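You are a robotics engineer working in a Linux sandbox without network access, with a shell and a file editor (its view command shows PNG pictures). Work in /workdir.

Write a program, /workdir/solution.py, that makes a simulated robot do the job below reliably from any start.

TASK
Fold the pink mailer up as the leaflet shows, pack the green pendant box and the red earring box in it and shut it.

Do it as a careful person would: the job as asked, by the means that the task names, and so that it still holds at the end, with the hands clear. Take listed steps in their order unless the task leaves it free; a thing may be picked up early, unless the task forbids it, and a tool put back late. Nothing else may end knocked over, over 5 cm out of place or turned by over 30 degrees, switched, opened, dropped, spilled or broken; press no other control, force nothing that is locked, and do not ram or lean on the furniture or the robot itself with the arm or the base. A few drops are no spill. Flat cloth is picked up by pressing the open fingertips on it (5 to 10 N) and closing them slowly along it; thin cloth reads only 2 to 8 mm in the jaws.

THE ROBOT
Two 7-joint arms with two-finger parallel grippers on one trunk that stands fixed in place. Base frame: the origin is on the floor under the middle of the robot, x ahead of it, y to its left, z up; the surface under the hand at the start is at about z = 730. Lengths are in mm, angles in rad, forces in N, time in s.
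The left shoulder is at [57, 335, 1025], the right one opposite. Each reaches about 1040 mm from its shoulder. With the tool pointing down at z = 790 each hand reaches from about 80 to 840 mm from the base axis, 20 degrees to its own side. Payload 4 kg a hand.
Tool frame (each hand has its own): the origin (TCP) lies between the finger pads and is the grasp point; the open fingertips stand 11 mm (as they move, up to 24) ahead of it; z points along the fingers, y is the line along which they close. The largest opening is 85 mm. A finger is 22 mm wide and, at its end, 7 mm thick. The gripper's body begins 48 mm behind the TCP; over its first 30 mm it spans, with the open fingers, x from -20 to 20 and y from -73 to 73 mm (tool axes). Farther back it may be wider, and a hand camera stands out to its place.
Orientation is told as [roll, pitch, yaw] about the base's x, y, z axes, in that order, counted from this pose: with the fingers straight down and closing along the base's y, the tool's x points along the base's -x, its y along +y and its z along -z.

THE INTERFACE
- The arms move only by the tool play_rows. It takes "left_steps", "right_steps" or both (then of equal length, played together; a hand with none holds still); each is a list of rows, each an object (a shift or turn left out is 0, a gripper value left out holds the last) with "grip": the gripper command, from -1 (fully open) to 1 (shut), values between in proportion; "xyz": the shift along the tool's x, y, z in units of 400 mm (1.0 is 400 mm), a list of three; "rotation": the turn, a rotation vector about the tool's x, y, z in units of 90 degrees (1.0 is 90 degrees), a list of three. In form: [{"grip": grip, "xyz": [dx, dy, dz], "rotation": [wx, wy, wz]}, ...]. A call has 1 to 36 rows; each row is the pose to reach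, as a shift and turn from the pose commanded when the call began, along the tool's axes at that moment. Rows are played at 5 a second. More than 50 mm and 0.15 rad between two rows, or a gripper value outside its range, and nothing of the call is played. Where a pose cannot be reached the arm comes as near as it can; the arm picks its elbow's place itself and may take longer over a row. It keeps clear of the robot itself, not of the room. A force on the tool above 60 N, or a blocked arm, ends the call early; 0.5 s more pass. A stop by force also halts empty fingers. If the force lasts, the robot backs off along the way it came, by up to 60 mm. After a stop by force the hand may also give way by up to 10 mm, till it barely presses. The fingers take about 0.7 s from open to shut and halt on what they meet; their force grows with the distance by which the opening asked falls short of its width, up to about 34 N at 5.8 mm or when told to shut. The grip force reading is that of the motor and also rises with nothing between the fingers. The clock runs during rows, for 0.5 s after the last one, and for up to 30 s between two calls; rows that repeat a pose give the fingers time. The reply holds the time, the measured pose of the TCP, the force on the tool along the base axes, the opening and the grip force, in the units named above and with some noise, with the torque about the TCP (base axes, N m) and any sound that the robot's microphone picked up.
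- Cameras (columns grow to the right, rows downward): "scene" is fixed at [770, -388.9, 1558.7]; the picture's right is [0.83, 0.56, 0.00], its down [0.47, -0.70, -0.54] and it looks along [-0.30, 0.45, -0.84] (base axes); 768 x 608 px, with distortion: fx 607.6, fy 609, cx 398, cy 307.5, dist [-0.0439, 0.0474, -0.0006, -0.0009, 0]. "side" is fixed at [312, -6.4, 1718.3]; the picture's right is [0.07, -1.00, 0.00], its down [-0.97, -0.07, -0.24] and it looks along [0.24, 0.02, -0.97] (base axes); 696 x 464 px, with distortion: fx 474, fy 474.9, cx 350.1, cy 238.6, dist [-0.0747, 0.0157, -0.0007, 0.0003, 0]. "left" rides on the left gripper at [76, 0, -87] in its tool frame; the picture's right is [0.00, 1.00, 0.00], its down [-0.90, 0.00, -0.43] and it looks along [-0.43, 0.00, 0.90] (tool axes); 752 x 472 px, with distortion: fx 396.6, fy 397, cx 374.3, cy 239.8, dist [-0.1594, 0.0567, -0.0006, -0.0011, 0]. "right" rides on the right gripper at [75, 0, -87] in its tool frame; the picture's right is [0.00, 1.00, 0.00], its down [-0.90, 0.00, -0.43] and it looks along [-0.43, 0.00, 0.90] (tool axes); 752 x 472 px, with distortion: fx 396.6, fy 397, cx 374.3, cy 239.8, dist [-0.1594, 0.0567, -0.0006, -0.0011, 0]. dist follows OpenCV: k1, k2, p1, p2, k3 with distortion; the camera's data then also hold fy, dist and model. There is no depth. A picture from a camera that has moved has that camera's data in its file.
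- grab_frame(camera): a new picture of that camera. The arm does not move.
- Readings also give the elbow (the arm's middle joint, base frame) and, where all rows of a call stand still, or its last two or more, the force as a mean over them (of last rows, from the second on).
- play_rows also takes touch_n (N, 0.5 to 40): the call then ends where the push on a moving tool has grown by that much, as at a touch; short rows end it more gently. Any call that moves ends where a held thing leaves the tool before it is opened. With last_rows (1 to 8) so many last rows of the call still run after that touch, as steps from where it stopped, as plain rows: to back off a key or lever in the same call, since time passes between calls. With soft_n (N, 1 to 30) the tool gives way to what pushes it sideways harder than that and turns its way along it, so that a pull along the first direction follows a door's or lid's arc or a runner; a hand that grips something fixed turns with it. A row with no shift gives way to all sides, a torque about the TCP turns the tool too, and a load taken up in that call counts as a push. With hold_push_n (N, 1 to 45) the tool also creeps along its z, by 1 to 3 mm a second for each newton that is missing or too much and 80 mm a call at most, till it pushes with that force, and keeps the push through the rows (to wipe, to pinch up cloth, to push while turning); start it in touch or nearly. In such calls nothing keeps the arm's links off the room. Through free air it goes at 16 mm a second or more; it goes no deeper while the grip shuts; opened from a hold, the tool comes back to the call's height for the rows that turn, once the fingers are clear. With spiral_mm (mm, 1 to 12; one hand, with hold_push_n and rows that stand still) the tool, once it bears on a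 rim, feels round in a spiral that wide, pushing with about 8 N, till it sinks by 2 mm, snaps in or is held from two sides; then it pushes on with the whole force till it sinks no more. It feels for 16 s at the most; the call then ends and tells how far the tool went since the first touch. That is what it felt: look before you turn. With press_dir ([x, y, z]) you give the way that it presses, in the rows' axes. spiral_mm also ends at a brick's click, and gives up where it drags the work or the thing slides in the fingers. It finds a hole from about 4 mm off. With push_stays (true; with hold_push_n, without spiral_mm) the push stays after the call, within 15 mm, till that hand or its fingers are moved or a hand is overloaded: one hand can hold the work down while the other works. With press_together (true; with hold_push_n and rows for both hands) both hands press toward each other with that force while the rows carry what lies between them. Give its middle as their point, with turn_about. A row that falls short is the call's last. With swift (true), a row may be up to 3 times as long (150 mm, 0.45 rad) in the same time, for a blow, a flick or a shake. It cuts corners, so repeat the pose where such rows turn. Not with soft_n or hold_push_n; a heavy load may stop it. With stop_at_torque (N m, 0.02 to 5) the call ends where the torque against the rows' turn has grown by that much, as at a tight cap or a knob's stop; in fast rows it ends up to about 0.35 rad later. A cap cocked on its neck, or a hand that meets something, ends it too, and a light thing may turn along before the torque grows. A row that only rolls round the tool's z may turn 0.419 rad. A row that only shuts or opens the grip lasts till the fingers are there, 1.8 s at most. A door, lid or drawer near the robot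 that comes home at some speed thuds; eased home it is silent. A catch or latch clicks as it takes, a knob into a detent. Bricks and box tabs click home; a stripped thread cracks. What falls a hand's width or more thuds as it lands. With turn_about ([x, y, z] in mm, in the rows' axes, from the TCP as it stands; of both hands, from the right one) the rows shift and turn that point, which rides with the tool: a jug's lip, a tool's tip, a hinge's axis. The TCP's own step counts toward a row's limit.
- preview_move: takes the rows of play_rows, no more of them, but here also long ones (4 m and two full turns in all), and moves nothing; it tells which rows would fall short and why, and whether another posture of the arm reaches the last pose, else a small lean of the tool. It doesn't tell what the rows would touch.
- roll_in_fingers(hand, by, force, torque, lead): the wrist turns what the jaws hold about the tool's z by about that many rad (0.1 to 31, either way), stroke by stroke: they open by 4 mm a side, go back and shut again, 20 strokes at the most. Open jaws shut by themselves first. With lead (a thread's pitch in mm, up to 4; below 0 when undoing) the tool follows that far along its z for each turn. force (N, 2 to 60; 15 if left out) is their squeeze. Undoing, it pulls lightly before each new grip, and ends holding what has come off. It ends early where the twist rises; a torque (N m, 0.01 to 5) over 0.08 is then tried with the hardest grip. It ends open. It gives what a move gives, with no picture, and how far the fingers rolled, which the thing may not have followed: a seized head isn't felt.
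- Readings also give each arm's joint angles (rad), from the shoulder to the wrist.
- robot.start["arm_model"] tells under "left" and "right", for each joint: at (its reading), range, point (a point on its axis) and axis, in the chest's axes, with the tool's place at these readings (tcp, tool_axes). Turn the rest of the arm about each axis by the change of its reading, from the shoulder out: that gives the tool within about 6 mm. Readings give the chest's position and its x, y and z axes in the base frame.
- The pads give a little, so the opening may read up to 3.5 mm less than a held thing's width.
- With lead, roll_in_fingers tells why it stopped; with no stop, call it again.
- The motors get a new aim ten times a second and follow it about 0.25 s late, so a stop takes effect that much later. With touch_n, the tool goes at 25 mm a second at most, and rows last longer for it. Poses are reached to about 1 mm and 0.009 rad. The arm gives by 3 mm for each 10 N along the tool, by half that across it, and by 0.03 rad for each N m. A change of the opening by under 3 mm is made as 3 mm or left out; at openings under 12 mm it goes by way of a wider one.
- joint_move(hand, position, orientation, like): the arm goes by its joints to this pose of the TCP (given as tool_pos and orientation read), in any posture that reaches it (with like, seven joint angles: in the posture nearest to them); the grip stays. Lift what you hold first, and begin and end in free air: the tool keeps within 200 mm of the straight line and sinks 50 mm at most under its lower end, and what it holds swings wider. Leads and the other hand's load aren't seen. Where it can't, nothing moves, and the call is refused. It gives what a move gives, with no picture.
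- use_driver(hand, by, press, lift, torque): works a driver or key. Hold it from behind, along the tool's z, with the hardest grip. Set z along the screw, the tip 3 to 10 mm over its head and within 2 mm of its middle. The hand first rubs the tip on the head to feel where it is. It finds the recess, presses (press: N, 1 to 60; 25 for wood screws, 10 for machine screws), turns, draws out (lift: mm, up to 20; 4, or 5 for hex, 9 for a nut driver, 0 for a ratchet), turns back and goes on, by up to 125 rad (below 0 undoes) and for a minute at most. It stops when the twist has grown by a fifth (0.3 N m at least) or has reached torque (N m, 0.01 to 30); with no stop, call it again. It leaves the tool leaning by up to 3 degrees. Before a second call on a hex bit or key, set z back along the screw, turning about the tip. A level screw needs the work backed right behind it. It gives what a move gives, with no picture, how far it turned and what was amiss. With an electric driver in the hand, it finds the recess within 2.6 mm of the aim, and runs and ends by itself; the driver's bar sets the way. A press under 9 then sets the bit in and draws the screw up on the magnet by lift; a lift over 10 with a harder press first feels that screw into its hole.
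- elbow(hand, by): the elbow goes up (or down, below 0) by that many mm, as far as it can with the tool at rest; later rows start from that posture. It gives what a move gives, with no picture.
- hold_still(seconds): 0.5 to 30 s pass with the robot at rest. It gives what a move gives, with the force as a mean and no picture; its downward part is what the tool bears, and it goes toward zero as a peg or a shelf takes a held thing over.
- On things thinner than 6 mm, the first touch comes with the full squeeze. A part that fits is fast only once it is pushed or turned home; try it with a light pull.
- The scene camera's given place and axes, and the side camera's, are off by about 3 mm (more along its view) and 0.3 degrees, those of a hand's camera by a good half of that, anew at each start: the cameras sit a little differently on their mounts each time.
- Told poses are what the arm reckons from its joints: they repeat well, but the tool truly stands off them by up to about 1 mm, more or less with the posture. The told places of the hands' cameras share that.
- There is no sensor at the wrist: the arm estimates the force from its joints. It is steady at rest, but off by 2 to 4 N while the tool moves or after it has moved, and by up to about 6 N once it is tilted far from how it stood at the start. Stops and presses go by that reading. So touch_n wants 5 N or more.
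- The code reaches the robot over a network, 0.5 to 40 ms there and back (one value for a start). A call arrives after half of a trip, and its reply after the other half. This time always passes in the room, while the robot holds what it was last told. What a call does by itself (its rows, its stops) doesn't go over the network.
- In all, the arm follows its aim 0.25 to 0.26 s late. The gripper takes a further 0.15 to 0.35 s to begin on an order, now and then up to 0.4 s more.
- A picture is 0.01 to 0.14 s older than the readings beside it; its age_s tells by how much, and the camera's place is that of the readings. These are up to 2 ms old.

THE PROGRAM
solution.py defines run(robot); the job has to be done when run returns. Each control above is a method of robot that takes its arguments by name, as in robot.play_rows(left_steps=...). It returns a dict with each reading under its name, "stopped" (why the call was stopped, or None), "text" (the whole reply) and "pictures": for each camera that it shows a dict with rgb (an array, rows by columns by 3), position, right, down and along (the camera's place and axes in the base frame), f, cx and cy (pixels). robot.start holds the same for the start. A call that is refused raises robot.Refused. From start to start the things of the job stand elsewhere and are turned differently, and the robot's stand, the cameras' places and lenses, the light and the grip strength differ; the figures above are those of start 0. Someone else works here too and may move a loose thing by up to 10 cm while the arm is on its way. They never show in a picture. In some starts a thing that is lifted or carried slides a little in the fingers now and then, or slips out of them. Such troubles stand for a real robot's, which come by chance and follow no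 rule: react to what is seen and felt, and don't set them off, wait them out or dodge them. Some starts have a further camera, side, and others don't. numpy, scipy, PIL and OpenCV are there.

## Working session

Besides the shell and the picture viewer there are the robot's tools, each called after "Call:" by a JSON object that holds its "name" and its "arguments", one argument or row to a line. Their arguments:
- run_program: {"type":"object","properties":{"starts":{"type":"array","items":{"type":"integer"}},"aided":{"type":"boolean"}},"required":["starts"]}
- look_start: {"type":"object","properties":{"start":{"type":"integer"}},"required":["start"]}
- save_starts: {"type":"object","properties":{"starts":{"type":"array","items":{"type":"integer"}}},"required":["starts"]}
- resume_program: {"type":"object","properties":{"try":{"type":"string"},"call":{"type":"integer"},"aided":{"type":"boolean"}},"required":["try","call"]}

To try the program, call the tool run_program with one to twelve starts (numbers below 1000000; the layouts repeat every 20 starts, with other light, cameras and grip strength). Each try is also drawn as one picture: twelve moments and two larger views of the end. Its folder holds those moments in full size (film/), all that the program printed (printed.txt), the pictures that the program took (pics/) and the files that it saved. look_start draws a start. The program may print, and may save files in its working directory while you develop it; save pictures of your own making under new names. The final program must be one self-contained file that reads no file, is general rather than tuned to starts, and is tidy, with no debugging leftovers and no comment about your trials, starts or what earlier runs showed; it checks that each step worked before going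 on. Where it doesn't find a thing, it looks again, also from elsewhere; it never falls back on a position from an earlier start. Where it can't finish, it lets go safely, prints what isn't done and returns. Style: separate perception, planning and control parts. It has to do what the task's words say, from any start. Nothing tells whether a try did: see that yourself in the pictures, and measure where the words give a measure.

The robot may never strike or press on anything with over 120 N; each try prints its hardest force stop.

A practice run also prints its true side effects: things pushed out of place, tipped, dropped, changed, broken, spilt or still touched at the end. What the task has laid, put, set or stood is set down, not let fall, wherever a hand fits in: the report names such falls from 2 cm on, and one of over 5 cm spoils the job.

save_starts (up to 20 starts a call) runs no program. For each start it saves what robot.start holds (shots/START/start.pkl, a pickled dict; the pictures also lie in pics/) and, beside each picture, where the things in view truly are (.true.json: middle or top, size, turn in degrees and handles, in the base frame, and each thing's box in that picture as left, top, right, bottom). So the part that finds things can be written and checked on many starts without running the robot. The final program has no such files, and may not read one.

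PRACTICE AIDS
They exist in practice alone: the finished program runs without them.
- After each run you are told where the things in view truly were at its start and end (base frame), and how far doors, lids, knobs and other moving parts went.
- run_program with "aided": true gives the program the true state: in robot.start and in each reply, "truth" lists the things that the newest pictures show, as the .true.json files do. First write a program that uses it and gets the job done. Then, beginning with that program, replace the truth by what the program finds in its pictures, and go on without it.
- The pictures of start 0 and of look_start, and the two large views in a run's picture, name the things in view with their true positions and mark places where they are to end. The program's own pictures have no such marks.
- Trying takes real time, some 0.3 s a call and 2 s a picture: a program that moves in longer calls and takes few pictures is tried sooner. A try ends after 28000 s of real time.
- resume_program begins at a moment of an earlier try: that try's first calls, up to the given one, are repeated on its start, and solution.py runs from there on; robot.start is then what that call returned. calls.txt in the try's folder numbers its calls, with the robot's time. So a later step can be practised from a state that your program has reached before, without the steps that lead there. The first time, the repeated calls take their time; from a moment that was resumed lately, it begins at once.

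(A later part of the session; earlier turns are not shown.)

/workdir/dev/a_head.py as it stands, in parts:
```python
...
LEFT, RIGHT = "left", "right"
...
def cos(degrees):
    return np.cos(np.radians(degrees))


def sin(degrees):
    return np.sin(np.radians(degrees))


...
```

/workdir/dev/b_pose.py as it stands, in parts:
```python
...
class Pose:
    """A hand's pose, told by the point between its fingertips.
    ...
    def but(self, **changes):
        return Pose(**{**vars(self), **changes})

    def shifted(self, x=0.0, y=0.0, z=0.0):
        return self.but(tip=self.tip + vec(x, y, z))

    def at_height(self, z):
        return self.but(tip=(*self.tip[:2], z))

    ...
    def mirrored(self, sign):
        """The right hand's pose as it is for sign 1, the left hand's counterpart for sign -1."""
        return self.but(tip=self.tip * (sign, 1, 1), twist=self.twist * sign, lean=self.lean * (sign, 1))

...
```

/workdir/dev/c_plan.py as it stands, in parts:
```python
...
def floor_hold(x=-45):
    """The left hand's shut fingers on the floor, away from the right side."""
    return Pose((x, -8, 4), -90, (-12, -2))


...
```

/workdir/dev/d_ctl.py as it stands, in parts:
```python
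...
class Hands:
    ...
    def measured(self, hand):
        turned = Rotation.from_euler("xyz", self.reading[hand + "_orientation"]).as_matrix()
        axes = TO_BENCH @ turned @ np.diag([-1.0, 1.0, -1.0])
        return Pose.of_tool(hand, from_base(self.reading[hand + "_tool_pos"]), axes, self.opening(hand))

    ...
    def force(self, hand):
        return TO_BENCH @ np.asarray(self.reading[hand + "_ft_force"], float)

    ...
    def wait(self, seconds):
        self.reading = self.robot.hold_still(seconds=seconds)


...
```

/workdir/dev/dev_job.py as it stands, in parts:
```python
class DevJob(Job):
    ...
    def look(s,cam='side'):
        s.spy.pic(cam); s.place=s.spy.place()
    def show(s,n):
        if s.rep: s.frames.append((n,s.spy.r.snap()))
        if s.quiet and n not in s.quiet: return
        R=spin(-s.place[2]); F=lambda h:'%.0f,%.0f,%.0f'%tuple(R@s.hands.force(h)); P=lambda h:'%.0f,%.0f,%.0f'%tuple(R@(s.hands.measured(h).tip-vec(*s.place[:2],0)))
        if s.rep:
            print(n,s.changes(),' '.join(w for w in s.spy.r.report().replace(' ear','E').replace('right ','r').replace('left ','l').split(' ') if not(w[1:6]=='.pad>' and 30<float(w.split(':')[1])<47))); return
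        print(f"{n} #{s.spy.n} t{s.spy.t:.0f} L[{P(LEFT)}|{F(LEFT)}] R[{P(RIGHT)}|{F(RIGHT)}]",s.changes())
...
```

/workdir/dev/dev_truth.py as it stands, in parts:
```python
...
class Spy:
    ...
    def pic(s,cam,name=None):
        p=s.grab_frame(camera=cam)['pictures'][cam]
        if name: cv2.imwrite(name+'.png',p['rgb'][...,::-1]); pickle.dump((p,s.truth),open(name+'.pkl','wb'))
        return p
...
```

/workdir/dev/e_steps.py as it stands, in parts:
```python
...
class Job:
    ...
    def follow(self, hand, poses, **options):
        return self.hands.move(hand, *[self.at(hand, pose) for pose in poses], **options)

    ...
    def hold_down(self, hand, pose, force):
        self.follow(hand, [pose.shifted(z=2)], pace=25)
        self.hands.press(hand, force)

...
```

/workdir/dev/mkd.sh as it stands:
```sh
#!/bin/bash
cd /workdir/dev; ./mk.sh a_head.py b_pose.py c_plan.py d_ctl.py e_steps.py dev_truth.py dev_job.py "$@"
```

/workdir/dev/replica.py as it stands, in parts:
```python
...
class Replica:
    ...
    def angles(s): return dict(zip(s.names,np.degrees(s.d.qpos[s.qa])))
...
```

Call:
{"name": "resume_program", "arguments": {
  "try": "032_start18",
  "call": 130,
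  "aided": true
}}

```text
start 18: the program ran to its end; ended at 304 s after 12 calls; force stops 0; side effects: order mailer right back ear is still touched; order mailer right front ear is still touched; order mailer lid is still touched; picture: runs/034_start18/film.png
truly, at the start (base frame, mm): pink mailer middle [426.0, 125.0, 731.0], turned -84.0 degrees; green pendant box middle [702.0, -121.0, 740.0], turned -113.0 degrees; pink mailer inside top [430.0, 125.0, 733.0], turned -84.0 degrees; red earring box middle [562.0, -76.0, 741.0], turned -82.0 degrees; pink mailer left back ear middle [500.0, 237.0, 731.0], turned to 0.0 degrees (shut 90.0, open 0.0); pink mailer back wall middle [512.0, 134.0, 731.0], turned to -0.0 degrees (shut 90.0, open 0.0); pink mailer left lid wing middle [586.0, 238.0, 731.0], turned to 0.0 degrees (shut 90.0, open 0.0); pink mailer left outer wall middle [414.0, 240.0, 731.0], turned to -0.0 degrees (shut 90.0, open 0.0); pink mailer left wall top middle [410.0, 276.0, 731.0], turned to 0.0 degrees (shut 90.0, open 0.0); pink mailer lid middle [596.0, 143.0, 731.0], turned to -0.0 degrees (shut 90.0, open 0.0); pink mailer left inner wall middle [406.0, 311.0, 731.0], turned to 0.0 degrees (shut 90.0, open 0.0); folded teal t-shirt middle [515.0, -252.0, 760.0], turned -89.0 degrees; pink mailer left front ear middle [330.0, 219.0, 731.0], turned to -0.0 degrees (shut 90.0, open 0.0); pink mailer right back ear middle [521.0, 31.0, 731.0], turned to 0.0 degrees (shut 90.0, open 0.0); pink mailer tuck flap middle [677.0, 151.0, 731.0], turned to -0.0 degrees (shut 90.0, open 0.0); pink mailer front wall middle [340.0, 116.0, 731.0], turned to 0.0 degrees (shut 90.0, open 0.0)
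truly, at the end (base frame, mm): pink mailer middle [400.0, 123.0, 731.0], turned -90.0 degrees; green pendant box middle [702.0, -121.0, 740.0], turned -113.0 degrees; pink mailer inside top [404.0, 123.0, 733.0], turned -90.0 degrees; red earring box middle [562.0, -76.0, 741.0], turned -82.0 degrees; pink mailer left outer wall middle [400.0, 206.0, 764.0], turned to 89.8 degrees (shut 90.0, open 0.0); pink mailer left inner wall middle [400.0, 198.0, 767.0], turned to 108.1 degrees (shut 90.0, open 0.0); pink mailer left front ear middle [371.0, 203.0, 762.0], turned to 89.5 degrees (shut 90.0, open 0.0); pink mailer left wall top middle [400.0, 203.0, 798.0], turned to 69.6 degrees (shut 90.0, open 0.0); pink mailer left back ear middle [431.0, 203.0, 763.0], turned to 89.5 degrees (shut 90.0, open 0.0); pink mailer right front ear middle [370.0, 42.0, 762.0], turned to 88.4 degrees (shut 90.0, open 0.0); pink mailer right back ear middle [430.0, 40.0, 763.0], turned to 84.2 degrees (shut 90.0, open 0.0); pink mailer right lid wing middle [460.0, 26.0, 849.0], turned to -1.3 degrees (shut 90.0, open 0.0); pink mailer right outer wall middle [399.0, 7.0, 732.0], turned to 0.6 degrees (shut 90.0, open 0.0); pink mailer front wall middle [347.0, 123.0, 764.0], turned to 91.3 degrees (shut 90.0, open 0.0); pink mailer back wall middle [455.0, 122.0, 764.0], turned to 88.9 degrees (shut 90.0, open 0.0); pink mailer right wall top middle [399.0, -29.0, 732.0], turned to -0.0 degrees (shut 90.0, open 0.0)
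truly, parts that move: pink mailer left back ear turns from 90 (shut) to 0 (open) degrees: 0 at the start, 0 to 89.5 on the way, 89.5 at the end; pink mailer back wall turns from 90 (shut) to 0 (open) degrees: -0 at the start, -0 to 89.9 on the way, 88.9 at the end; pink mailer left lid wing turns from 90 (shut) to 0 (open) degrees: 0 at the start, 0 to 0.1 on the way, 0.1 at the end; pink mailer left outer wall turns from 90 (shut) to 0 (open) degrees: -0 at the start, -0 to 90.4 on the way, 89.8 at the end; pink mailer left wall top turns from 90 (shut) to 0 (open) degrees: 0 at the start, 0 to 99.1 on the way, 69.6 at the end; pink mailer lid turns from 90 (shut) to 0 (open) degrees: -0 at the start, -5.9 to -0 on the way, -4.1 at the end; pink mailer left inner wall turns from 90 (shut) to 0 (open) degrees: 0 at the start, 0 to 110.9 on the way, 108.1 at the end; pink mailer left front ear turns from 90 (shut) to 0 (open) degrees: -0 at the start, -0 to 90 on the way, 89.5 at the end
start #4 t293 L[-72,-4,27|3,0,2] R[81,1,56|-1,0,12] back=90 front=91 LFE=90 LI=59 LO=90 LT=99 RBE=85 RFE=88 RW=-1 |-123 400 0 w25,47
deep #5 t295 L[-69,-4,10|-1,2,4] R[81,1,56|-0,0,12] lid=-6 |-123 400 0 w32,47
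   grip 1.5 [0.09, 0.33, -0.07]
24 #6 t296 L[-72,-4,11|2,2,2] R[81,1,56|-0,1,12] LI=72 LT=91 |-123 400 0 w26,47
   grip 9.2 [0.11, 0.26, -0.04]
18 #7 t297 L[-75,-4,12|2,1,2] R[81,0,56|-1,1,12] LI=92 LT=78 |-123 400 0 w20,47
   grip 10.9 [0.16, 0.0, -0.1]
12 #8 t299 L[-79,-4,12|1,0,8] R[81,1,56|-0,1,12] LI=109 LT=70 |-123 400 0 w11,47
   grip 7.7 [0.41, 0.21, -0.18]
sq #9 t300 L[-80,-4,12|2,1,6] R[81,1,56|-0,1,12] LI=111 RBE=84 |-123 400 0 w9,47
   grip 22.2 [0.3, 0.3, -0.16]
held #10 t303 L[-80,-4,12|2,1,7] R[81,0,56|-0,1,12]  |-123 400 0 w9,47
   grip 22.1 [0.29, 0.46, -0.29]
open #12 t304 L[-80,-4,10|1,2,0] R[81,0,56|-0,1,12] LI=108 lid=-4 |-123 400 0 w41,47
```

```bash
cd /workdir/dev
cat > t5.py <<'EOF'
def run(robot):
    j=DevJob(robot); h=j.hands; j.look(); j.spy.pic('left'); j.spy.pic('scene'); j.look(); j.show('start')
    P=lambda z,w,sq=False,x=79.6:Pose((-x,-4,z),0,(0,-3),w,sq)
    def sh(n): j.show(n); print('   ',j.spy.angles()['left top'],j.spy.angles()['left inner'],[l for l in h.reading['text'].split('\n') if not l.startswith(('left','right','chest','t:'))])
    j.follow(LEFT,[P(85,40),P(85,0,x=79),P(73,0,x=79)]); sh('over')
    for z in(64,58,52,46):
        j.follow(LEFT,[P(z,0,x=79)],pace=4); sh(z)
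    h.wait(4); sh('held')
    j.follow(LEFT,[P(72,0),P(100,0)],pace=8); sh('off')
    top=lambda z,w:Pose((82,0,z),-270,(0,-3),w)
    j.follow(RIGHT,[top(64,46),top(90,46).shifted(y=-15)],pace=8); h.wait(3); sh('off')
    j.follow(LEFT,[Pose((-10,-10,150),90,(-10,0),80)]); j.spy.pic('left','a')
EOF
./mkd.sh t5.py
```

```text
ok
```

Call:
{"name": "resume_program", "arguments": {
  "try": "034_start18",
  "call": 142,
  "aided": true
}}

```text
start 18: the program ran to its end; ended at 325 s after 15 calls; force stops 0; side effects: none; picture: runs/035_start18/film.png
truly, at the start (base frame, mm): pink mailer middle [426.0, 125.0, 731.0], turned -84.0 degrees; green pendant box middle [702.0, -121.0, 740.0], turned -113.0 degrees; pink mailer inside top [430.0, 125.0, 733.0], turned -84.0 degrees; red earring box middle [562.0, -76.0, 741.0], turned -82.0 degrees; pink mailer left back ear middle [500.0, 237.0, 731.0], turned to 0.0 degrees (shut 90.0, open 0.0); pink mailer back wall middle [512.0, 134.0, 731.0], turned to -0.0 degrees (shut 90.0, open 0.0); pink mailer left lid wing middle [586.0, 238.0, 731.0], turned to 0.0 degrees (shut 90.0, open 0.0); pink mailer left outer wall middle [414.0, 240.0, 731.0], turned to -0.0 degrees (shut 90.0, open 0.0); pink mailer left wall top middle [410.0, 276.0, 731.0], turned to 0.0 degrees (shut 90.0, open 0.0); pink mailer lid middle [596.0, 143.0, 731.0], turned to -0.0 degrees (shut 90.0, open 0.0); pink mailer left inner wall middle [406.0, 311.0, 731.0], turned to 0.0 degrees (shut 90.0, open 0.0); folded teal t-shirt middle [515.0, -252.0, 760.0], turned -89.0 degrees; pink mailer left front ear middle [330.0, 219.0, 731.0], turned to -0.0 degrees (shut 90.0, open 0.0); pink mailer right back ear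 middle [521.0, 31.0, 731.0], turned to 0.0 degrees (shut 90.0, open 0.0); pink mailer tuck flap middle [677.0, 151.0, 731.0], turned to -0.0 degrees (shut 90.0, open 0.0); pink mailer front wall middle [340.0, 116.0, 731.0], turned to 0.0 degrees (shut 90.0, open 0.0)
truly, at the end (base frame, mm): pink mailer middle [400.0, 122.0, 731.0], turned -91.0 degrees; green pendant box middle [702.0, -121.0, 740.0], turned -113.0 degrees; pink mailer inside top [404.0, 122.0, 733.0], turned -91.0 degrees; red earring box middle [562.0, -76.0, 741.0], turned -82.0 degrees; pink mailer right lid wing middle [460.0, 26.0, 849.0], turned to -1.3 degrees (shut 90.0, open 0.0); pink mailer right front ear middle [368.0, 40.0, 763.0], turned to 83.9 degrees (shut 90.0, open 0.0); pink mailer lid middle [460.0, 122.0, 849.0], turned to -1.4 degrees (shut 90.0, open 0.0); pink mailer right back ear middle [431.0, 38.0, 764.0], turned to 80.6 degrees (shut 90.0, open 0.0); pink mailer tuck flap middle [466.0, 122.0, 930.0], turned to 0.2 degrees (shut 90.0, open 0.0); pink mailer right outer wall middle [398.0, 6.0, 732.0], turned to 0.5 degrees (shut 90.0, open 0.0); pink mailer left wall top middle [400.0, 202.0, 798.0], turned to 69.8 degrees (shut 90.0, open 0.0); pink mailer left lid wing middle [461.0, 218.0, 849.0], turned to 0.1 degrees (shut 90.0, open 0.0); pink mailer front wall middle [345.0, 123.0, 764.0], turned to 89.5 degrees (shut 90.0, open 0.0); pink mailer right wall top middle [398.0, -30.0, 732.0], turned to -0.0 degrees (shut 90.0, open 0.0); pink mailer back wall middle [455.0, 122.0, 764.0], turned to 87.3 degrees (shut 90.0, open 0.0); pink mailer left inner wall middle [400.0, 198.0, 767.0], turned to 107.5 degrees (shut 90.0, open 0.0)
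truly, parts that move: pink mailer left back ear turns from 90 (shut) to 0 (open) degrees: 0 at the start, 0 to 0 on the way, 0 at the end; pink mailer back wall turns from 90 (shut) to 0 (open) degrees: -0 at the start, -0 to 89.9 on the way, 87.3 at the end; pink mailer left lid wing turns from 90 (shut) to 0 (open) degrees: 0 at the start, 0 to 0.1 on the way, 0.1 at the end; pink mailer left outer wall turns from 90 (shut) to 0 (open) degrees: -0 at the start, -0 to 90.4 on the way, 89.8 at the end; pink mailer left wall top turns from 90 (shut) to 0 (open) degrees: 0 at the start, 0 to 99.1 on the way, 69.8 at the end; pink mailer lid turns from 90 (shut) to 0 (open) degrees: -0 at the start, -5.9 to -0 on the way, -1.4 at the end; pink mailer left inner wall turns from 90 (shut) to 0 (open) degrees: 0 at the start, 0 to 110.9 on the way, 107.5 at the end; pink mailer left front ear turns from 90 (shut) to 0 (open) degrees: -0 at the start, -0 to 90 on the way, 89.5 at the end
start #4 t304 L[-80,-4,10|1,2,0] R[81,1,56|-0,1,12] back=89 front=91 LFE=90 LI=108 LO=90 LT=70 lid=-4 RBE=84 RFE=88 RW=-1 |-123 400 0 w41,47
over #5 t306 L[-79,-4,74|1,1,1] R[81,0,56|-0,1,12]  |-123 400 0 w0,47
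    69.6 108.0 []
64 #6 t307 L[-79,-3,70|0,-1,14] R[81,0,56|-1,1,11]  |-123 400 0 w0,47
    70.0 107.5 []
58 #7 t308 L[-79,-3,69|-2,-3,30] R[81,0,56|-1,1,11]  |-123 400 0 w0,47
    70.4 107.1 []
52 #8 t309 L[-79,-3,69|-4,-4,45] R[81,0,56|-1,2,11] LI=107 |-123 400 0 w0,47
    70.7 106.8 []
46 #9 t310 L[-79,-3,69|-6,-5,58] R[81,0,56|-1,2,11] LT=71 |-123 400 0 w0,47
    70.9 106.6 []
held #10 t315 L[-79,-3,69|-6,-5,58] R[81,0,56|-0,1,11]  |-122 400 0 w0,47
    70.9 106.5 []
off #11 t317 L[-80,-4,100|1,0,-0] R[81,1,56|-0,1,11]  |-122 400 0 w0,47
    69.8 107.5 []
off #13 t322 L[-80,-4,100|0,0,-0] R[84,-16,85|1,1,-0] front=90 lid=-1 RBE=81 RFE=84 |-122 400 -1 w0,44
    69.8 107.5 []
```

```bash
cd /workdir/runs/035_start18; python3 - <<'EOF'
import cv2
im=cv2.imread('a.png'); cv2.imwrite('/workdir/view/a.png',cv2.resize(im,None,fx=1.7,fy=1.7,interpolation=cv2.INTER_CUBIC))
EOF
```

```text
(no output)
```

View /workdir/view/a.png

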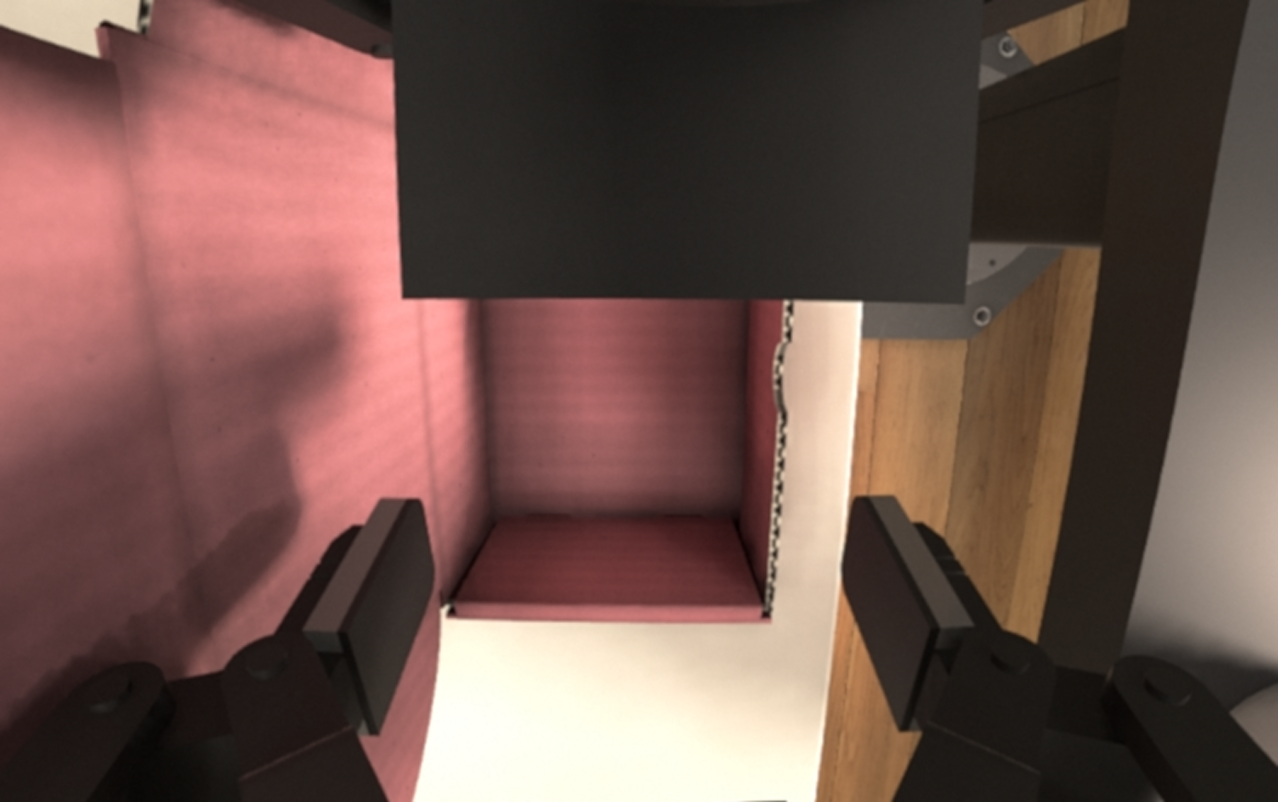

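```bash
cd /workdir/dev
cat > t5.py <<'EOF'
def run(robot):
    j=DevJob(robot); h=j.hands; j.look(); j.spy.pic('left'); j.spy.pic('scene'); j.look(); j.show('start')
    def sh(n):
        A=j.spy.angles(); o,t,i=(A['left '+k] for k in('outer','top','inner'))
        print(n,o,t,i,'tabX %.1f z %.1f'%(83+65.2*cos(o)+6.8*cos(o+t)+66*cos(o+t+i),1.3+65.2*sin(o)+6.8*sin(o+t)+66*sin(o+t+i)),h.force(LEFT).round(),h.measured(LEFT).tip[0].round(1),[l for l in h.reading['text'].split('\n') if not l.startswith(('left','right','chest','t:'))])
    hold=floor_hold(-52).mirrored(-1).but(lean=(16,-2))
    j.follow(RIGHT,[hold.at_height(85).but(opening=44),hold.at_height(85),hold.at_height(30)]); j.hold_down(RIGHT,hold,40); j.show('held')
    P=lambda x,z=6:Pose((-x+11,-4,z),0,(0,-3),0)
    S=lambda x,z=7:Pose((-x-16,-4,z),0,(0,-3),32)
    j.follow(LEFT,[S(66,100),S(66)]); sh('in')
    for x in np.arange(71,84,1.):
        j.follow(LEFT,[S(x)]*2); sh(x)
    for x in np.arange(82,70,-2.):
        j.follow(LEFT,[S(x)]*2); sh(x)
EOF
./mkd.sh t5.py
```

```text
ok
```

Call:
{"name": "resume_program", "arguments": {
  "try": "035_start18",
  "call": 155,
  "aided": true
}}

```text
start 18: the program ran to its end; ended at 345 s after 28 calls; force stops 0; side effects: order mailer is still touched; order mailer front is still touched; order mailer right front ear is still touched; picture: runs/036_start18/film.png
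truly, at the start (base frame, mm): pink mailer middle [426.0, 125.0, 731.0], turned -84.0 degrees; green pendant box middle [702.0, -121.0, 740.0], turned -113.0 degrees; pink mailer inside top [430.0, 125.0, 733.0], turned -84.0 degrees; red earring box middle [562.0, -76.0, 741.0], turned -82.0 degrees; pink mailer left back ear middle [500.0, 237.0, 731.0], turned to 0.0 degrees (shut 90.0, open 0.0); pink mailer back wall middle [512.0, 134.0, 731.0], turned to -0.0 degrees (shut 90.0, open 0.0); pink mailer left lid wing middle [586.0, 238.0, 731.0], turned to 0.0 degrees (shut 90.0, open 0.0); pink mailer left outer wall middle [414.0, 240.0, 731.0], turned to -0.0 degrees (shut 90.0, open 0.0); pink mailer left wall top middle [410.0, 276.0, 731.0], turned to 0.0 degrees (shut 90.0, open 0.0); pink mailer lid middle [596.0, 143.0, 731.0], turned to -0.0 degrees (shut 90.0, open 0.0); pink mailer left inner wall middle [406.0, 311.0, 731.0], turned to 0.0 degrees (shut 90.0, open 0.0); folded teal t-shirt middle [515.0, -252.0, 760.0], turned -89.0 degrees; pink mailer left front ear middle [330.0, 219.0, 731.0], turned to -0.0 degrees (shut 90.0, open 0.0); pink mailer right back ear middle [521.0, 31.0, 731.0], turned to 0.0 degrees (shut 90.0, open 0.0); pink mailer tuck flap middle [677.0, 151.0, 731.0], turned to -0.0 degrees (shut 90.0, open 0.0); pink mailer front wall middle [340.0, 116.0, 731.0], turned to 0.0 degrees (shut 90.0, open 0.0)
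truly, at the end (base frame, mm): pink mailer middle [396.0, 122.0, 731.0], turned -90.0 degrees; green pendant box middle [702.0, -121.0, 740.0], turned -113.0 degrees; pink mailer inside top [400.0, 122.0, 733.0], turned -90.0 degrees; red earring box middle [562.0, -76.0, 741.0], turned -82.0 degrees; pink mailer left outer wall middle [396.0, 205.0, 764.0], turned to 89.8 degrees (shut 90.0, open 0.0); pink mailer left inner wall middle [396.0, 198.0, 767.0], turned to 109.1 degrees (shut 90.0, open 0.0); pink mailer left front ear middle [364.0, 202.0, 764.0], turned to 89.5 degrees (shut 90.0, open 0.0); pink mailer left wall top middle [396.0, 202.0, 798.0], turned to 69.4 degrees (shut 90.0, open 0.0); pink mailer right front ear middle [362.0, 34.0, 764.0], turned to 71.0 degrees (shut 90.0, open 0.0); pink mailer right back ear middle [427.0, 38.0, 764.0], turned to 80.6 degrees (shut 90.0, open 0.0); pink mailer right outer wall middle [395.0, 6.0, 732.0], turned to 0.3 degrees (shut 90.0, open 0.0); pink mailer front wall middle [340.0, 122.0, 764.0], turned to 86.5 degrees (shut 90.0, open 0.0); pink mailer back wall middle [452.0, 121.0, 764.0], turned to 86.8 degrees (shut 90.0, open 0.0); pink mailer right wall top middle [395.0, -30.0, 732.0], turned to -0.0 degrees (shut 90.0, open 0.0); pink mailer left lid wing middle [458.0, 217.0, 849.0], turned to 0.1 degrees (shut 90.0, open 0.0); pink mailer right lid wing middle [457.0, 25.0, 849.0], turned to -1.3 degrees (shut 90.0, open 0.0)
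truly, parts that move: pink mailer left back ear turns from 90 (shut) to 0 (open) degrees: 0 at the start, 0 to 89.5 on the way, 89.5 at the end; pink mailer back wall turns from 90 (shut) to 0 (open) degrees: -0 at the start, -0 to 88.9 on the way, 86.8 at the end; pink mailer left lid wing turns from 90 (shut) to 0 (open) degrees: 0 at the start, 0 to 0.1 on the way, 0.1 at the end; pink mailer left outer wall turns from 90 (shut) to 0 (open) degrees: -0 at the start, -0 to 89.9 on the way, 89.8 at the end; pink mailer left wall top turns from 90 (shut) to 0 (open) degrees: 0 at the start, 0 to 70.9 on the way, 69.4 at the end; pink mailer lid turns from 90 (shut) to 0 (open) degrees: -0 at the start, -4.6 to -0 on the way, -1.4 at the end; pink mailer left inner wall turns from 90 (shut) to 0 (open) degrees: 0 at the start, 0 to 109.1 on the way, 109.1 at the end; pink mailer left front ear turns from 90 (shut) to 0 (open) degrees: -0 at the start, -0 to 89.5 on the way, 89.5 at the end
start #4 t322 L[-81,-5,100|0,0,-0] R[83,-14,85|1,1,-0] front=90 LBE=90 LFE=90 LI=108 LO=90 LT=70 lid=-1 RBE=81 RFE=84 RW=-1 |-122 400 -1 w0,44
held #8 t327 L[-81,-5,100|-0,1,-1] R[52,-8,5|2,-3,38] back=87 front=87 RFE=73 |-119 396 -1 w0,0
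in 89.7 69.6 107.5 tabX 73.3 z 3.0 [ 2. -0.  0.] -204.6 []
71.0 89.8 69.6 107.6 tabX 73.4 z 3.0 [ 5.  0. -0.] -207.9 []
72.0 89.8 69.6 107.6 tabX 73.4 z 3.0 [ 5.  1. -1.] -208.0 []
73.0 89.8 69.5 108.5 tabX 74.3 z 3.0 [ 7.  0. -1.] -208.9 []
74.0 89.8 69.5 108.6 tabX 74.4 z 2.9 [ 8.  0. -1.] -209.2 []
75.0 89.8 69.5 108.7 tabX 74.6 z 2.9 [ 8.  0. -1.] -209.3 []
76.0 89.8 69.5 108.7 tabX 74.6 z 2.9 [10.  1. -2.] -209.4 []
77.0 89.8 69.5 108.7 tabX 74.6 z 2.9 [12.  0. -2.] -210.0 []
78.0 89.8 69.5 108.8 tabX 74.7 z 2.9 [14.  1. -2.] -210.2 []
79.0 89.8 69.5 108.8 tabX 74.7 z 2.9 [14.  1. -2.] -210.3 []
80.0 89.8 69.5 108.9 tabX 74.8 z 2.9 [16.  0. -2.] -210.7 []
81.0 89.8 69.4 109.0 tabX 74.8 z 2.9 [17.  0. -2.] -211.5 []
82.0 89.8 69.4 109.0 tabX 74.8 z 2.9 [18.  0. -2.] -211.9 []
83.0 89.8 69.4 109.0 tabX 74.8 z 2.9 [18.  1. -2.] -212.5 []
82.0 89.8 69.4 109.1 tabX 74.9 z 2.9 [17. -0. -3.] -212.5 []
80.0 89.8 69.4 109.1 tabX 74.9 z 2.9 [14. -0. -2.] -212.4 []
78.0 89.8 69.4 109.1 tabX 74.9 z 2.9 [11.  1. -2.] -212.3 []
76.0 89.9 69.4 109.1 tabX 74.9 z 2.9 [ 8. -1. -1.] -212.0 []
74.0 89.9 69.4 109.1 tabX 74.9 z 2.9 [ 5. -1.  0.] -211.6 []
72.0 89.8 69.4 109.1 tabX 74.9 z 2.9 [2. 1. 1.] -211.1 []
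```

```bash
cd /workdir/dev; ls -la; cat mkd.sh; cat a_head.py b_pose.py c_plan.py
```

```text
total 164
drwxr-xr-x 2 agent agent  4096 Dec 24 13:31 .
drwxr-xr-x 9 agent agent  4096 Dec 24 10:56 ..
-rw-r--r-- 1 agent agent  1400 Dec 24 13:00 a_head.py
-rw-r--r-- 1 agent agent  2704 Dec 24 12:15 b_pose.py
-rw-r--r-- 1 agent agent  4248 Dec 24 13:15 c_plan.py
-rw-r--r-- 1 agent agent  1476 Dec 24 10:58 cam.py
-rw-r--r-- 1 agent agent  5616 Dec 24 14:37 d_ctl.py
-rw-r--r-- 1 agent agent  1267 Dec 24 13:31 dev_job.py
-rw-r--r-- 1 agent agent  2156 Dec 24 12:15 dev_truth.py
-rw-r--r-- 1 agent agent   971 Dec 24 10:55 e1.py
-rw-r--r-- 1 agent agent  1385 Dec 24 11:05 e2.py
-rw-r--r-- 1 agent agent  2298 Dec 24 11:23 e3.py
-rw-r--r-- 1 agent agent   997 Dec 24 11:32 e4.py
-rw-r--r-- 1 agent agent  1984 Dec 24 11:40 e5.py
-rw-r--r-- 1 agent agent   688 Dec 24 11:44 e6.py
-rw-r--r-- 1 agent agent  7907 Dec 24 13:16 e_steps.py
-rw-r--r-- 1 agent agent   974 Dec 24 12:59 fitc.py
-rw-r--r-- 1 agent agent  5132 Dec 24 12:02 geo.py
-rw-r--r-- 1 agent agent  4243 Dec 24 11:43 lib0.py
-rwxr-xr-x 1 agent agent   104 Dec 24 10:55 mk.sh
-rwxr-xr-x 1 agent agent   116 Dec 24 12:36 mkd.sh
-rw-r--r-- 1 agent agent  3046 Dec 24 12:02 model.py
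-rw-r--r-- 1 agent agent 12718 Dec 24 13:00 replica.py
-rw-r--r-- 1 agent agent   214 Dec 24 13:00 s1.py
-rw-r--r-- 1 agent agent   196 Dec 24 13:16 s2.py
-rw-r--r-- 1 agent agent   296 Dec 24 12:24 sim.py
-rw-r--r-- 1 agent agent   933 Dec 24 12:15 t1.py
-rw-r--r-- 1 agent agent   218 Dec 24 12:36 t2.py
-rw-r--r-- 1 agent agent   836 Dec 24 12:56 t3.py
-rw-r--r-- 1 agent agent   373 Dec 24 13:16 t4.py
-rw-r--r-- 1 agent agent   983 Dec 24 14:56 t5.py
#!/bin/bash
cd /workdir/dev; ./mk.sh a_head.py b_pose.py c_plan.py d_ctl.py e_steps.py dev_truth.py dev_job.py "$@"
"""Folds a card mailer, packs two small boxes into it and shuts it.

Lengths are in mm, angles in degrees, forces in N. All work is done in the bench frame: x to the robot's
right, y away from it, z up from the table. The mailer's own frame has the same axes when it lies square
with its lid away from the robot, and its origin under the middle of its floor.
"""
import re

import cv2
import numpy as np
from scipy import ndimage, optimize
from scipy.spatial.transform import Rotation

TABLE_HEIGHT = 730.0
TO_BENCH = np.array([[0.0, -1.0, 0.0], [1.0, 0.0, 0.0], [0.0, 0.0, 1.0]])
LEFT, RIGHT = "left", "right"
OTHER = {LEFT: RIGHT, RIGHT: LEFT}
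SIGN = {LEFT: -1, RIGHT: 1}
SHOULDER = {LEFT: np.array([-335.0, 57.0]), RIGHT: np.array([335.0, 57.0])}


class Trouble(Exception):
    """A step that could not be done."""


def vec(*values):
    return np.array(values, float)


def cos(degrees):
    return np.cos(np.radians(degrees))


def sin(degrees):
    return np.sin(np.radians(degrees))


def turn(axis, degrees):
    """The rotation by so many degrees about a unit axis."""
    x, y, z = axis
    cross = np.array([[0.0, -z, y], [z, 0.0, -x], [-y, x, 0.0]])
    return np.eye(3) + sin(degrees) * cross + (1 - cos(degrees)) * cross @ cross


def spin(degrees):
    return turn((0, 0, 1), degrees)


def from_base(point):
    return TO_BENCH @ np.asarray(point, float) - vec(0, 0, TABLE_HEIGHT)


# ---------------------------------------------------------------- hand poses

DOWN = np.array([[0.0, -1.0, 0.0], [-1.0, 0.0, 0.0], [0.0, 0.0, -1.0]])
FULL_OPENING = 85.0


def tip_reach(opening):
    """How far the fingertips stand ahead of the TCP."""
    return np.sqrt(57.15 ** 2 - (opening / 2 - 5.7) ** 2) - 32.9


def leaning(lean):
    size = np.hypot(*lean)
    return turn((-lean[1] / size, lean[0] / size, 0), size) if size > 1e-6 else np.eye(3)


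class Pose:
    """A hand's pose, told by the point between its fingertips.

    twist: the turn about the fingers; at 0 they close along x and the camera is on the robot's side.
    lean: the way (x, y) in which the hand's body leans from upright, as long as the angle.
    opening: the gap between the fingers; with squeeze they are told to shut on a thing that wide.
    """

    def __init__(self, tip, twist, lean=(0, 0), opening=0.0, squeeze=False):
        self.tip, self.twist, self.lean = vec(*tip), float(twist), vec(*lean)
        self.opening, self.squeeze = float(opening), squeeze

    @classmethod
    def of_tool(cls, hand, tcp, axes, opening):
        body = -axes[:, 2]
        sideways = np.hypot(*body[:2])
        lean = body[:2] / max(sideways, 1e-9) * np.degrees(np.arctan2(sideways, body[2]))
        upright = leaning(lean).T @ axes @ DOWN.T
        twist = np.degrees(np.arctan2(upright[1, 0], upright[0, 0]))
        return cls(tcp + axes[:, 2] * tip_reach(opening), in_range(hand, twist), lean, opening)

    @property
    def axes(self):
        return leaning(self.lean) @ spin(self.twist) @ DOWN

    @property
    def tcp(self):
        return self.tip - self.axes[:, 2] * tip_reach(self.opening)

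    def but(self, **changes):
        return Pose(**{**vars(self), **changes})

    def shifted(self, x=0.0, y=0.0, z=0.0):
        return self.but(tip=self.tip + vec(x, y, z))

    def at_height(self, z):
        return self.but(tip=(*self.tip[:2], z))

    def backed(self, distance):
        return self.but(tip=self.tip - distance * self.axes[:, 2])

    def mirrored(self, sign):
        """The right hand's pose as it is for sign 1, the left hand's counterpart for sign -1."""
        return self.but(tip=self.tip * (sign, 1, 1), twist=self.twist * sign, lean=self.lean * (sign, 1))

    def toward(self, other, share):
        def mix(name):
            return getattr(self, name) * (1 - share) + getattr(other, name) * share
        return Pose(mix("tip"), mix("twist"), mix("lean"), mix("opening"), other.squeeze)


def in_range(hand, twist):
    """The same twist within the turns that this hand's wrist can make."""
    middle = -137 * SIGN[hand]
    return (twist - middle + 180) % 360 - 180 + middle


# ---------------------------------------------------------------- planning

CARD = 2.6
HALF_FINGER = 11.0
WALL_HINGE, WALL = 54.0, 64.0
FLAP_HINGE, FLAP = 223.6, 56.9
CLEAR_HEIGHT = 150.0


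def edge_lifts(hinge, length):
    """Two ways of an upright finger's face, as (distance from the floor's middle, height). On the first it
    is pushed against the edge of a flat panel and takes it up by friction, far enough to leave it ajar.
    On the second it meets the edge from lower down and stays under it."""
    first = [(hinge + 3 + length * cos(angle), length * sin(angle)) for angle in [0] * 6 + list(range(3, 37, 3))]
    second = [(hinge + length + 8, 0), (hinge + length - 6, 0)]
    return first, second + [(hinge + (length - 6) * cos(angle), length * sin(angle) - 12) for angle in (18, 26, 34, 42)]


def on_wall(angle, radius=50.0):
    """(distance from the floor's middle, height) of a point on the outside of a wall folded that far."""
    return (WALL_HINGE + radius * cos(angle) + CARD / 2 * sin(angle),
            CARD / 2 + radius * sin(angle) - CARD / 2 * cos(angle))


def face_at(way_in, x, along, height, lean=0.0, side_lean=0.0):
    """Shut fingers outside the front (way_in 1) or the back (-1) wall, with their leading corner there."""
    pose = Pose((x, -way_in * along, height), -180, (side_lean, -way_in * lean))
    return pose.but(tip=pose.tip - way_in * HALF_FINGER * pose.axes[:, 0])


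def side_hold(camera_out):
    """The right hand's open fingertips on the flat right side, outside the sweep of the ears."""
    return Pose((143, 0, 8), -270 if camera_out else -90, (27, 0), 76)


def front_lifting_ways(x):
    away = -12 * np.sign(x)
    first, second = ([face_at(1, x, *point) for point in way] for way in edge_lifts(WALL_HINGE, WALL))
    push = [face_at(1, x, 84, 36, side_lean=away / 2), face_at(1, x, 68, 44, side_lean=away)]
    return first, second, push + [face_at(1, x, *on_wall(angle), side_lean=away) for angle in (90, 104, 118)]


def front_pinch(floor, wall, opening=CARD, sunk=0.0):
    """The left hand on the front wall, with the floor raised about its back edge and the wall at that
    angle to the table."""
    hinge = vec(WALL_HINGE, CARD / 2) + (2 * WALL_HINGE - sunk) * vec(-cos(floor), sin(floor))
    y, z = hinge + 33 * vec(-cos(wall), sin(wall))
    return Pose((-30, y, z), 90, (0, wall - 90), opening, squeeze=opening == CARD)


def overbending_way(way_in, x, leans):
    return [face_at(way_in, x, *on_wall(angle), lean=lean, side_lean=-12)
            for angle, lean in zip((60, 75, 90, 105, 120, 135, 147), leans)]


def floor_hold(x=-45):
    """The left hand's shut fingers on the floor, away from the right side."""
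    return Pose((x, -8, 4), -90, (-12, -2))


def ear_way(way_in):
    """The right hand's way round the hinge of the front (way_in 1) or the back (-1) ear."""
    way = []
    for angle in np.arange(-20, 151, 17):
        x, y = vec(80, -56) + 33 * vec(cos(angle), sin(angle)) + np.hypot(7 * sin(angle), 12 * cos(angle)) * vec(sin(angle), -cos(angle))
        swing = np.interp(angle, (20, 150), (4, 8) if way_in > 0 else (0, 12))
        way.append(Pose((x, way_in * y, 14), 0, (48, way_in * swing)))
    return way


SIDE_Y = -4.0


def straddle(inner, outer):
    """The right hand with its pads' ends at these two points (x, z)."""
    across = vec(*inner) - vec(*outer)
    x, z = (vec(*inner) + vec(*outer)) / 2
    return Pose((x, SIDE_Y, z), 0, (np.degrees(np.arctan2(across[1], -across[0])), -3), np.linalg.norm(across))


def side_lifting_ways():
    def face(x, z):
        return Pose((x + HALF_FINGER, 0, z), -90)
    first, second = ([face(*point) for point in way] for way in edge_lifts(152, 65))
    return first, second + [face(180, 40), face(165, 52), face(145, 64), face(120, 74)]


def rolling_way():
    """The right hand's way from outside the half-raised side until its open fingers straddle it."""
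    return [straddle(inner, outer) for inner, outer in (
        ((180, 42), (186, 32)), ((150, 50), (161, 31)), ((126, 66), (146, 31)), ((102, 80), (126, 32)),
        ((76, 92), (104, 34)), ((52, 90), (89, 34)), ((38, 72), (87, 32)), ((38, 56), (87, 30)), ((45, 43), (87, 29)),
        ((55, 34), (86, 28)), ((64, 30), (86, 28)))]
```

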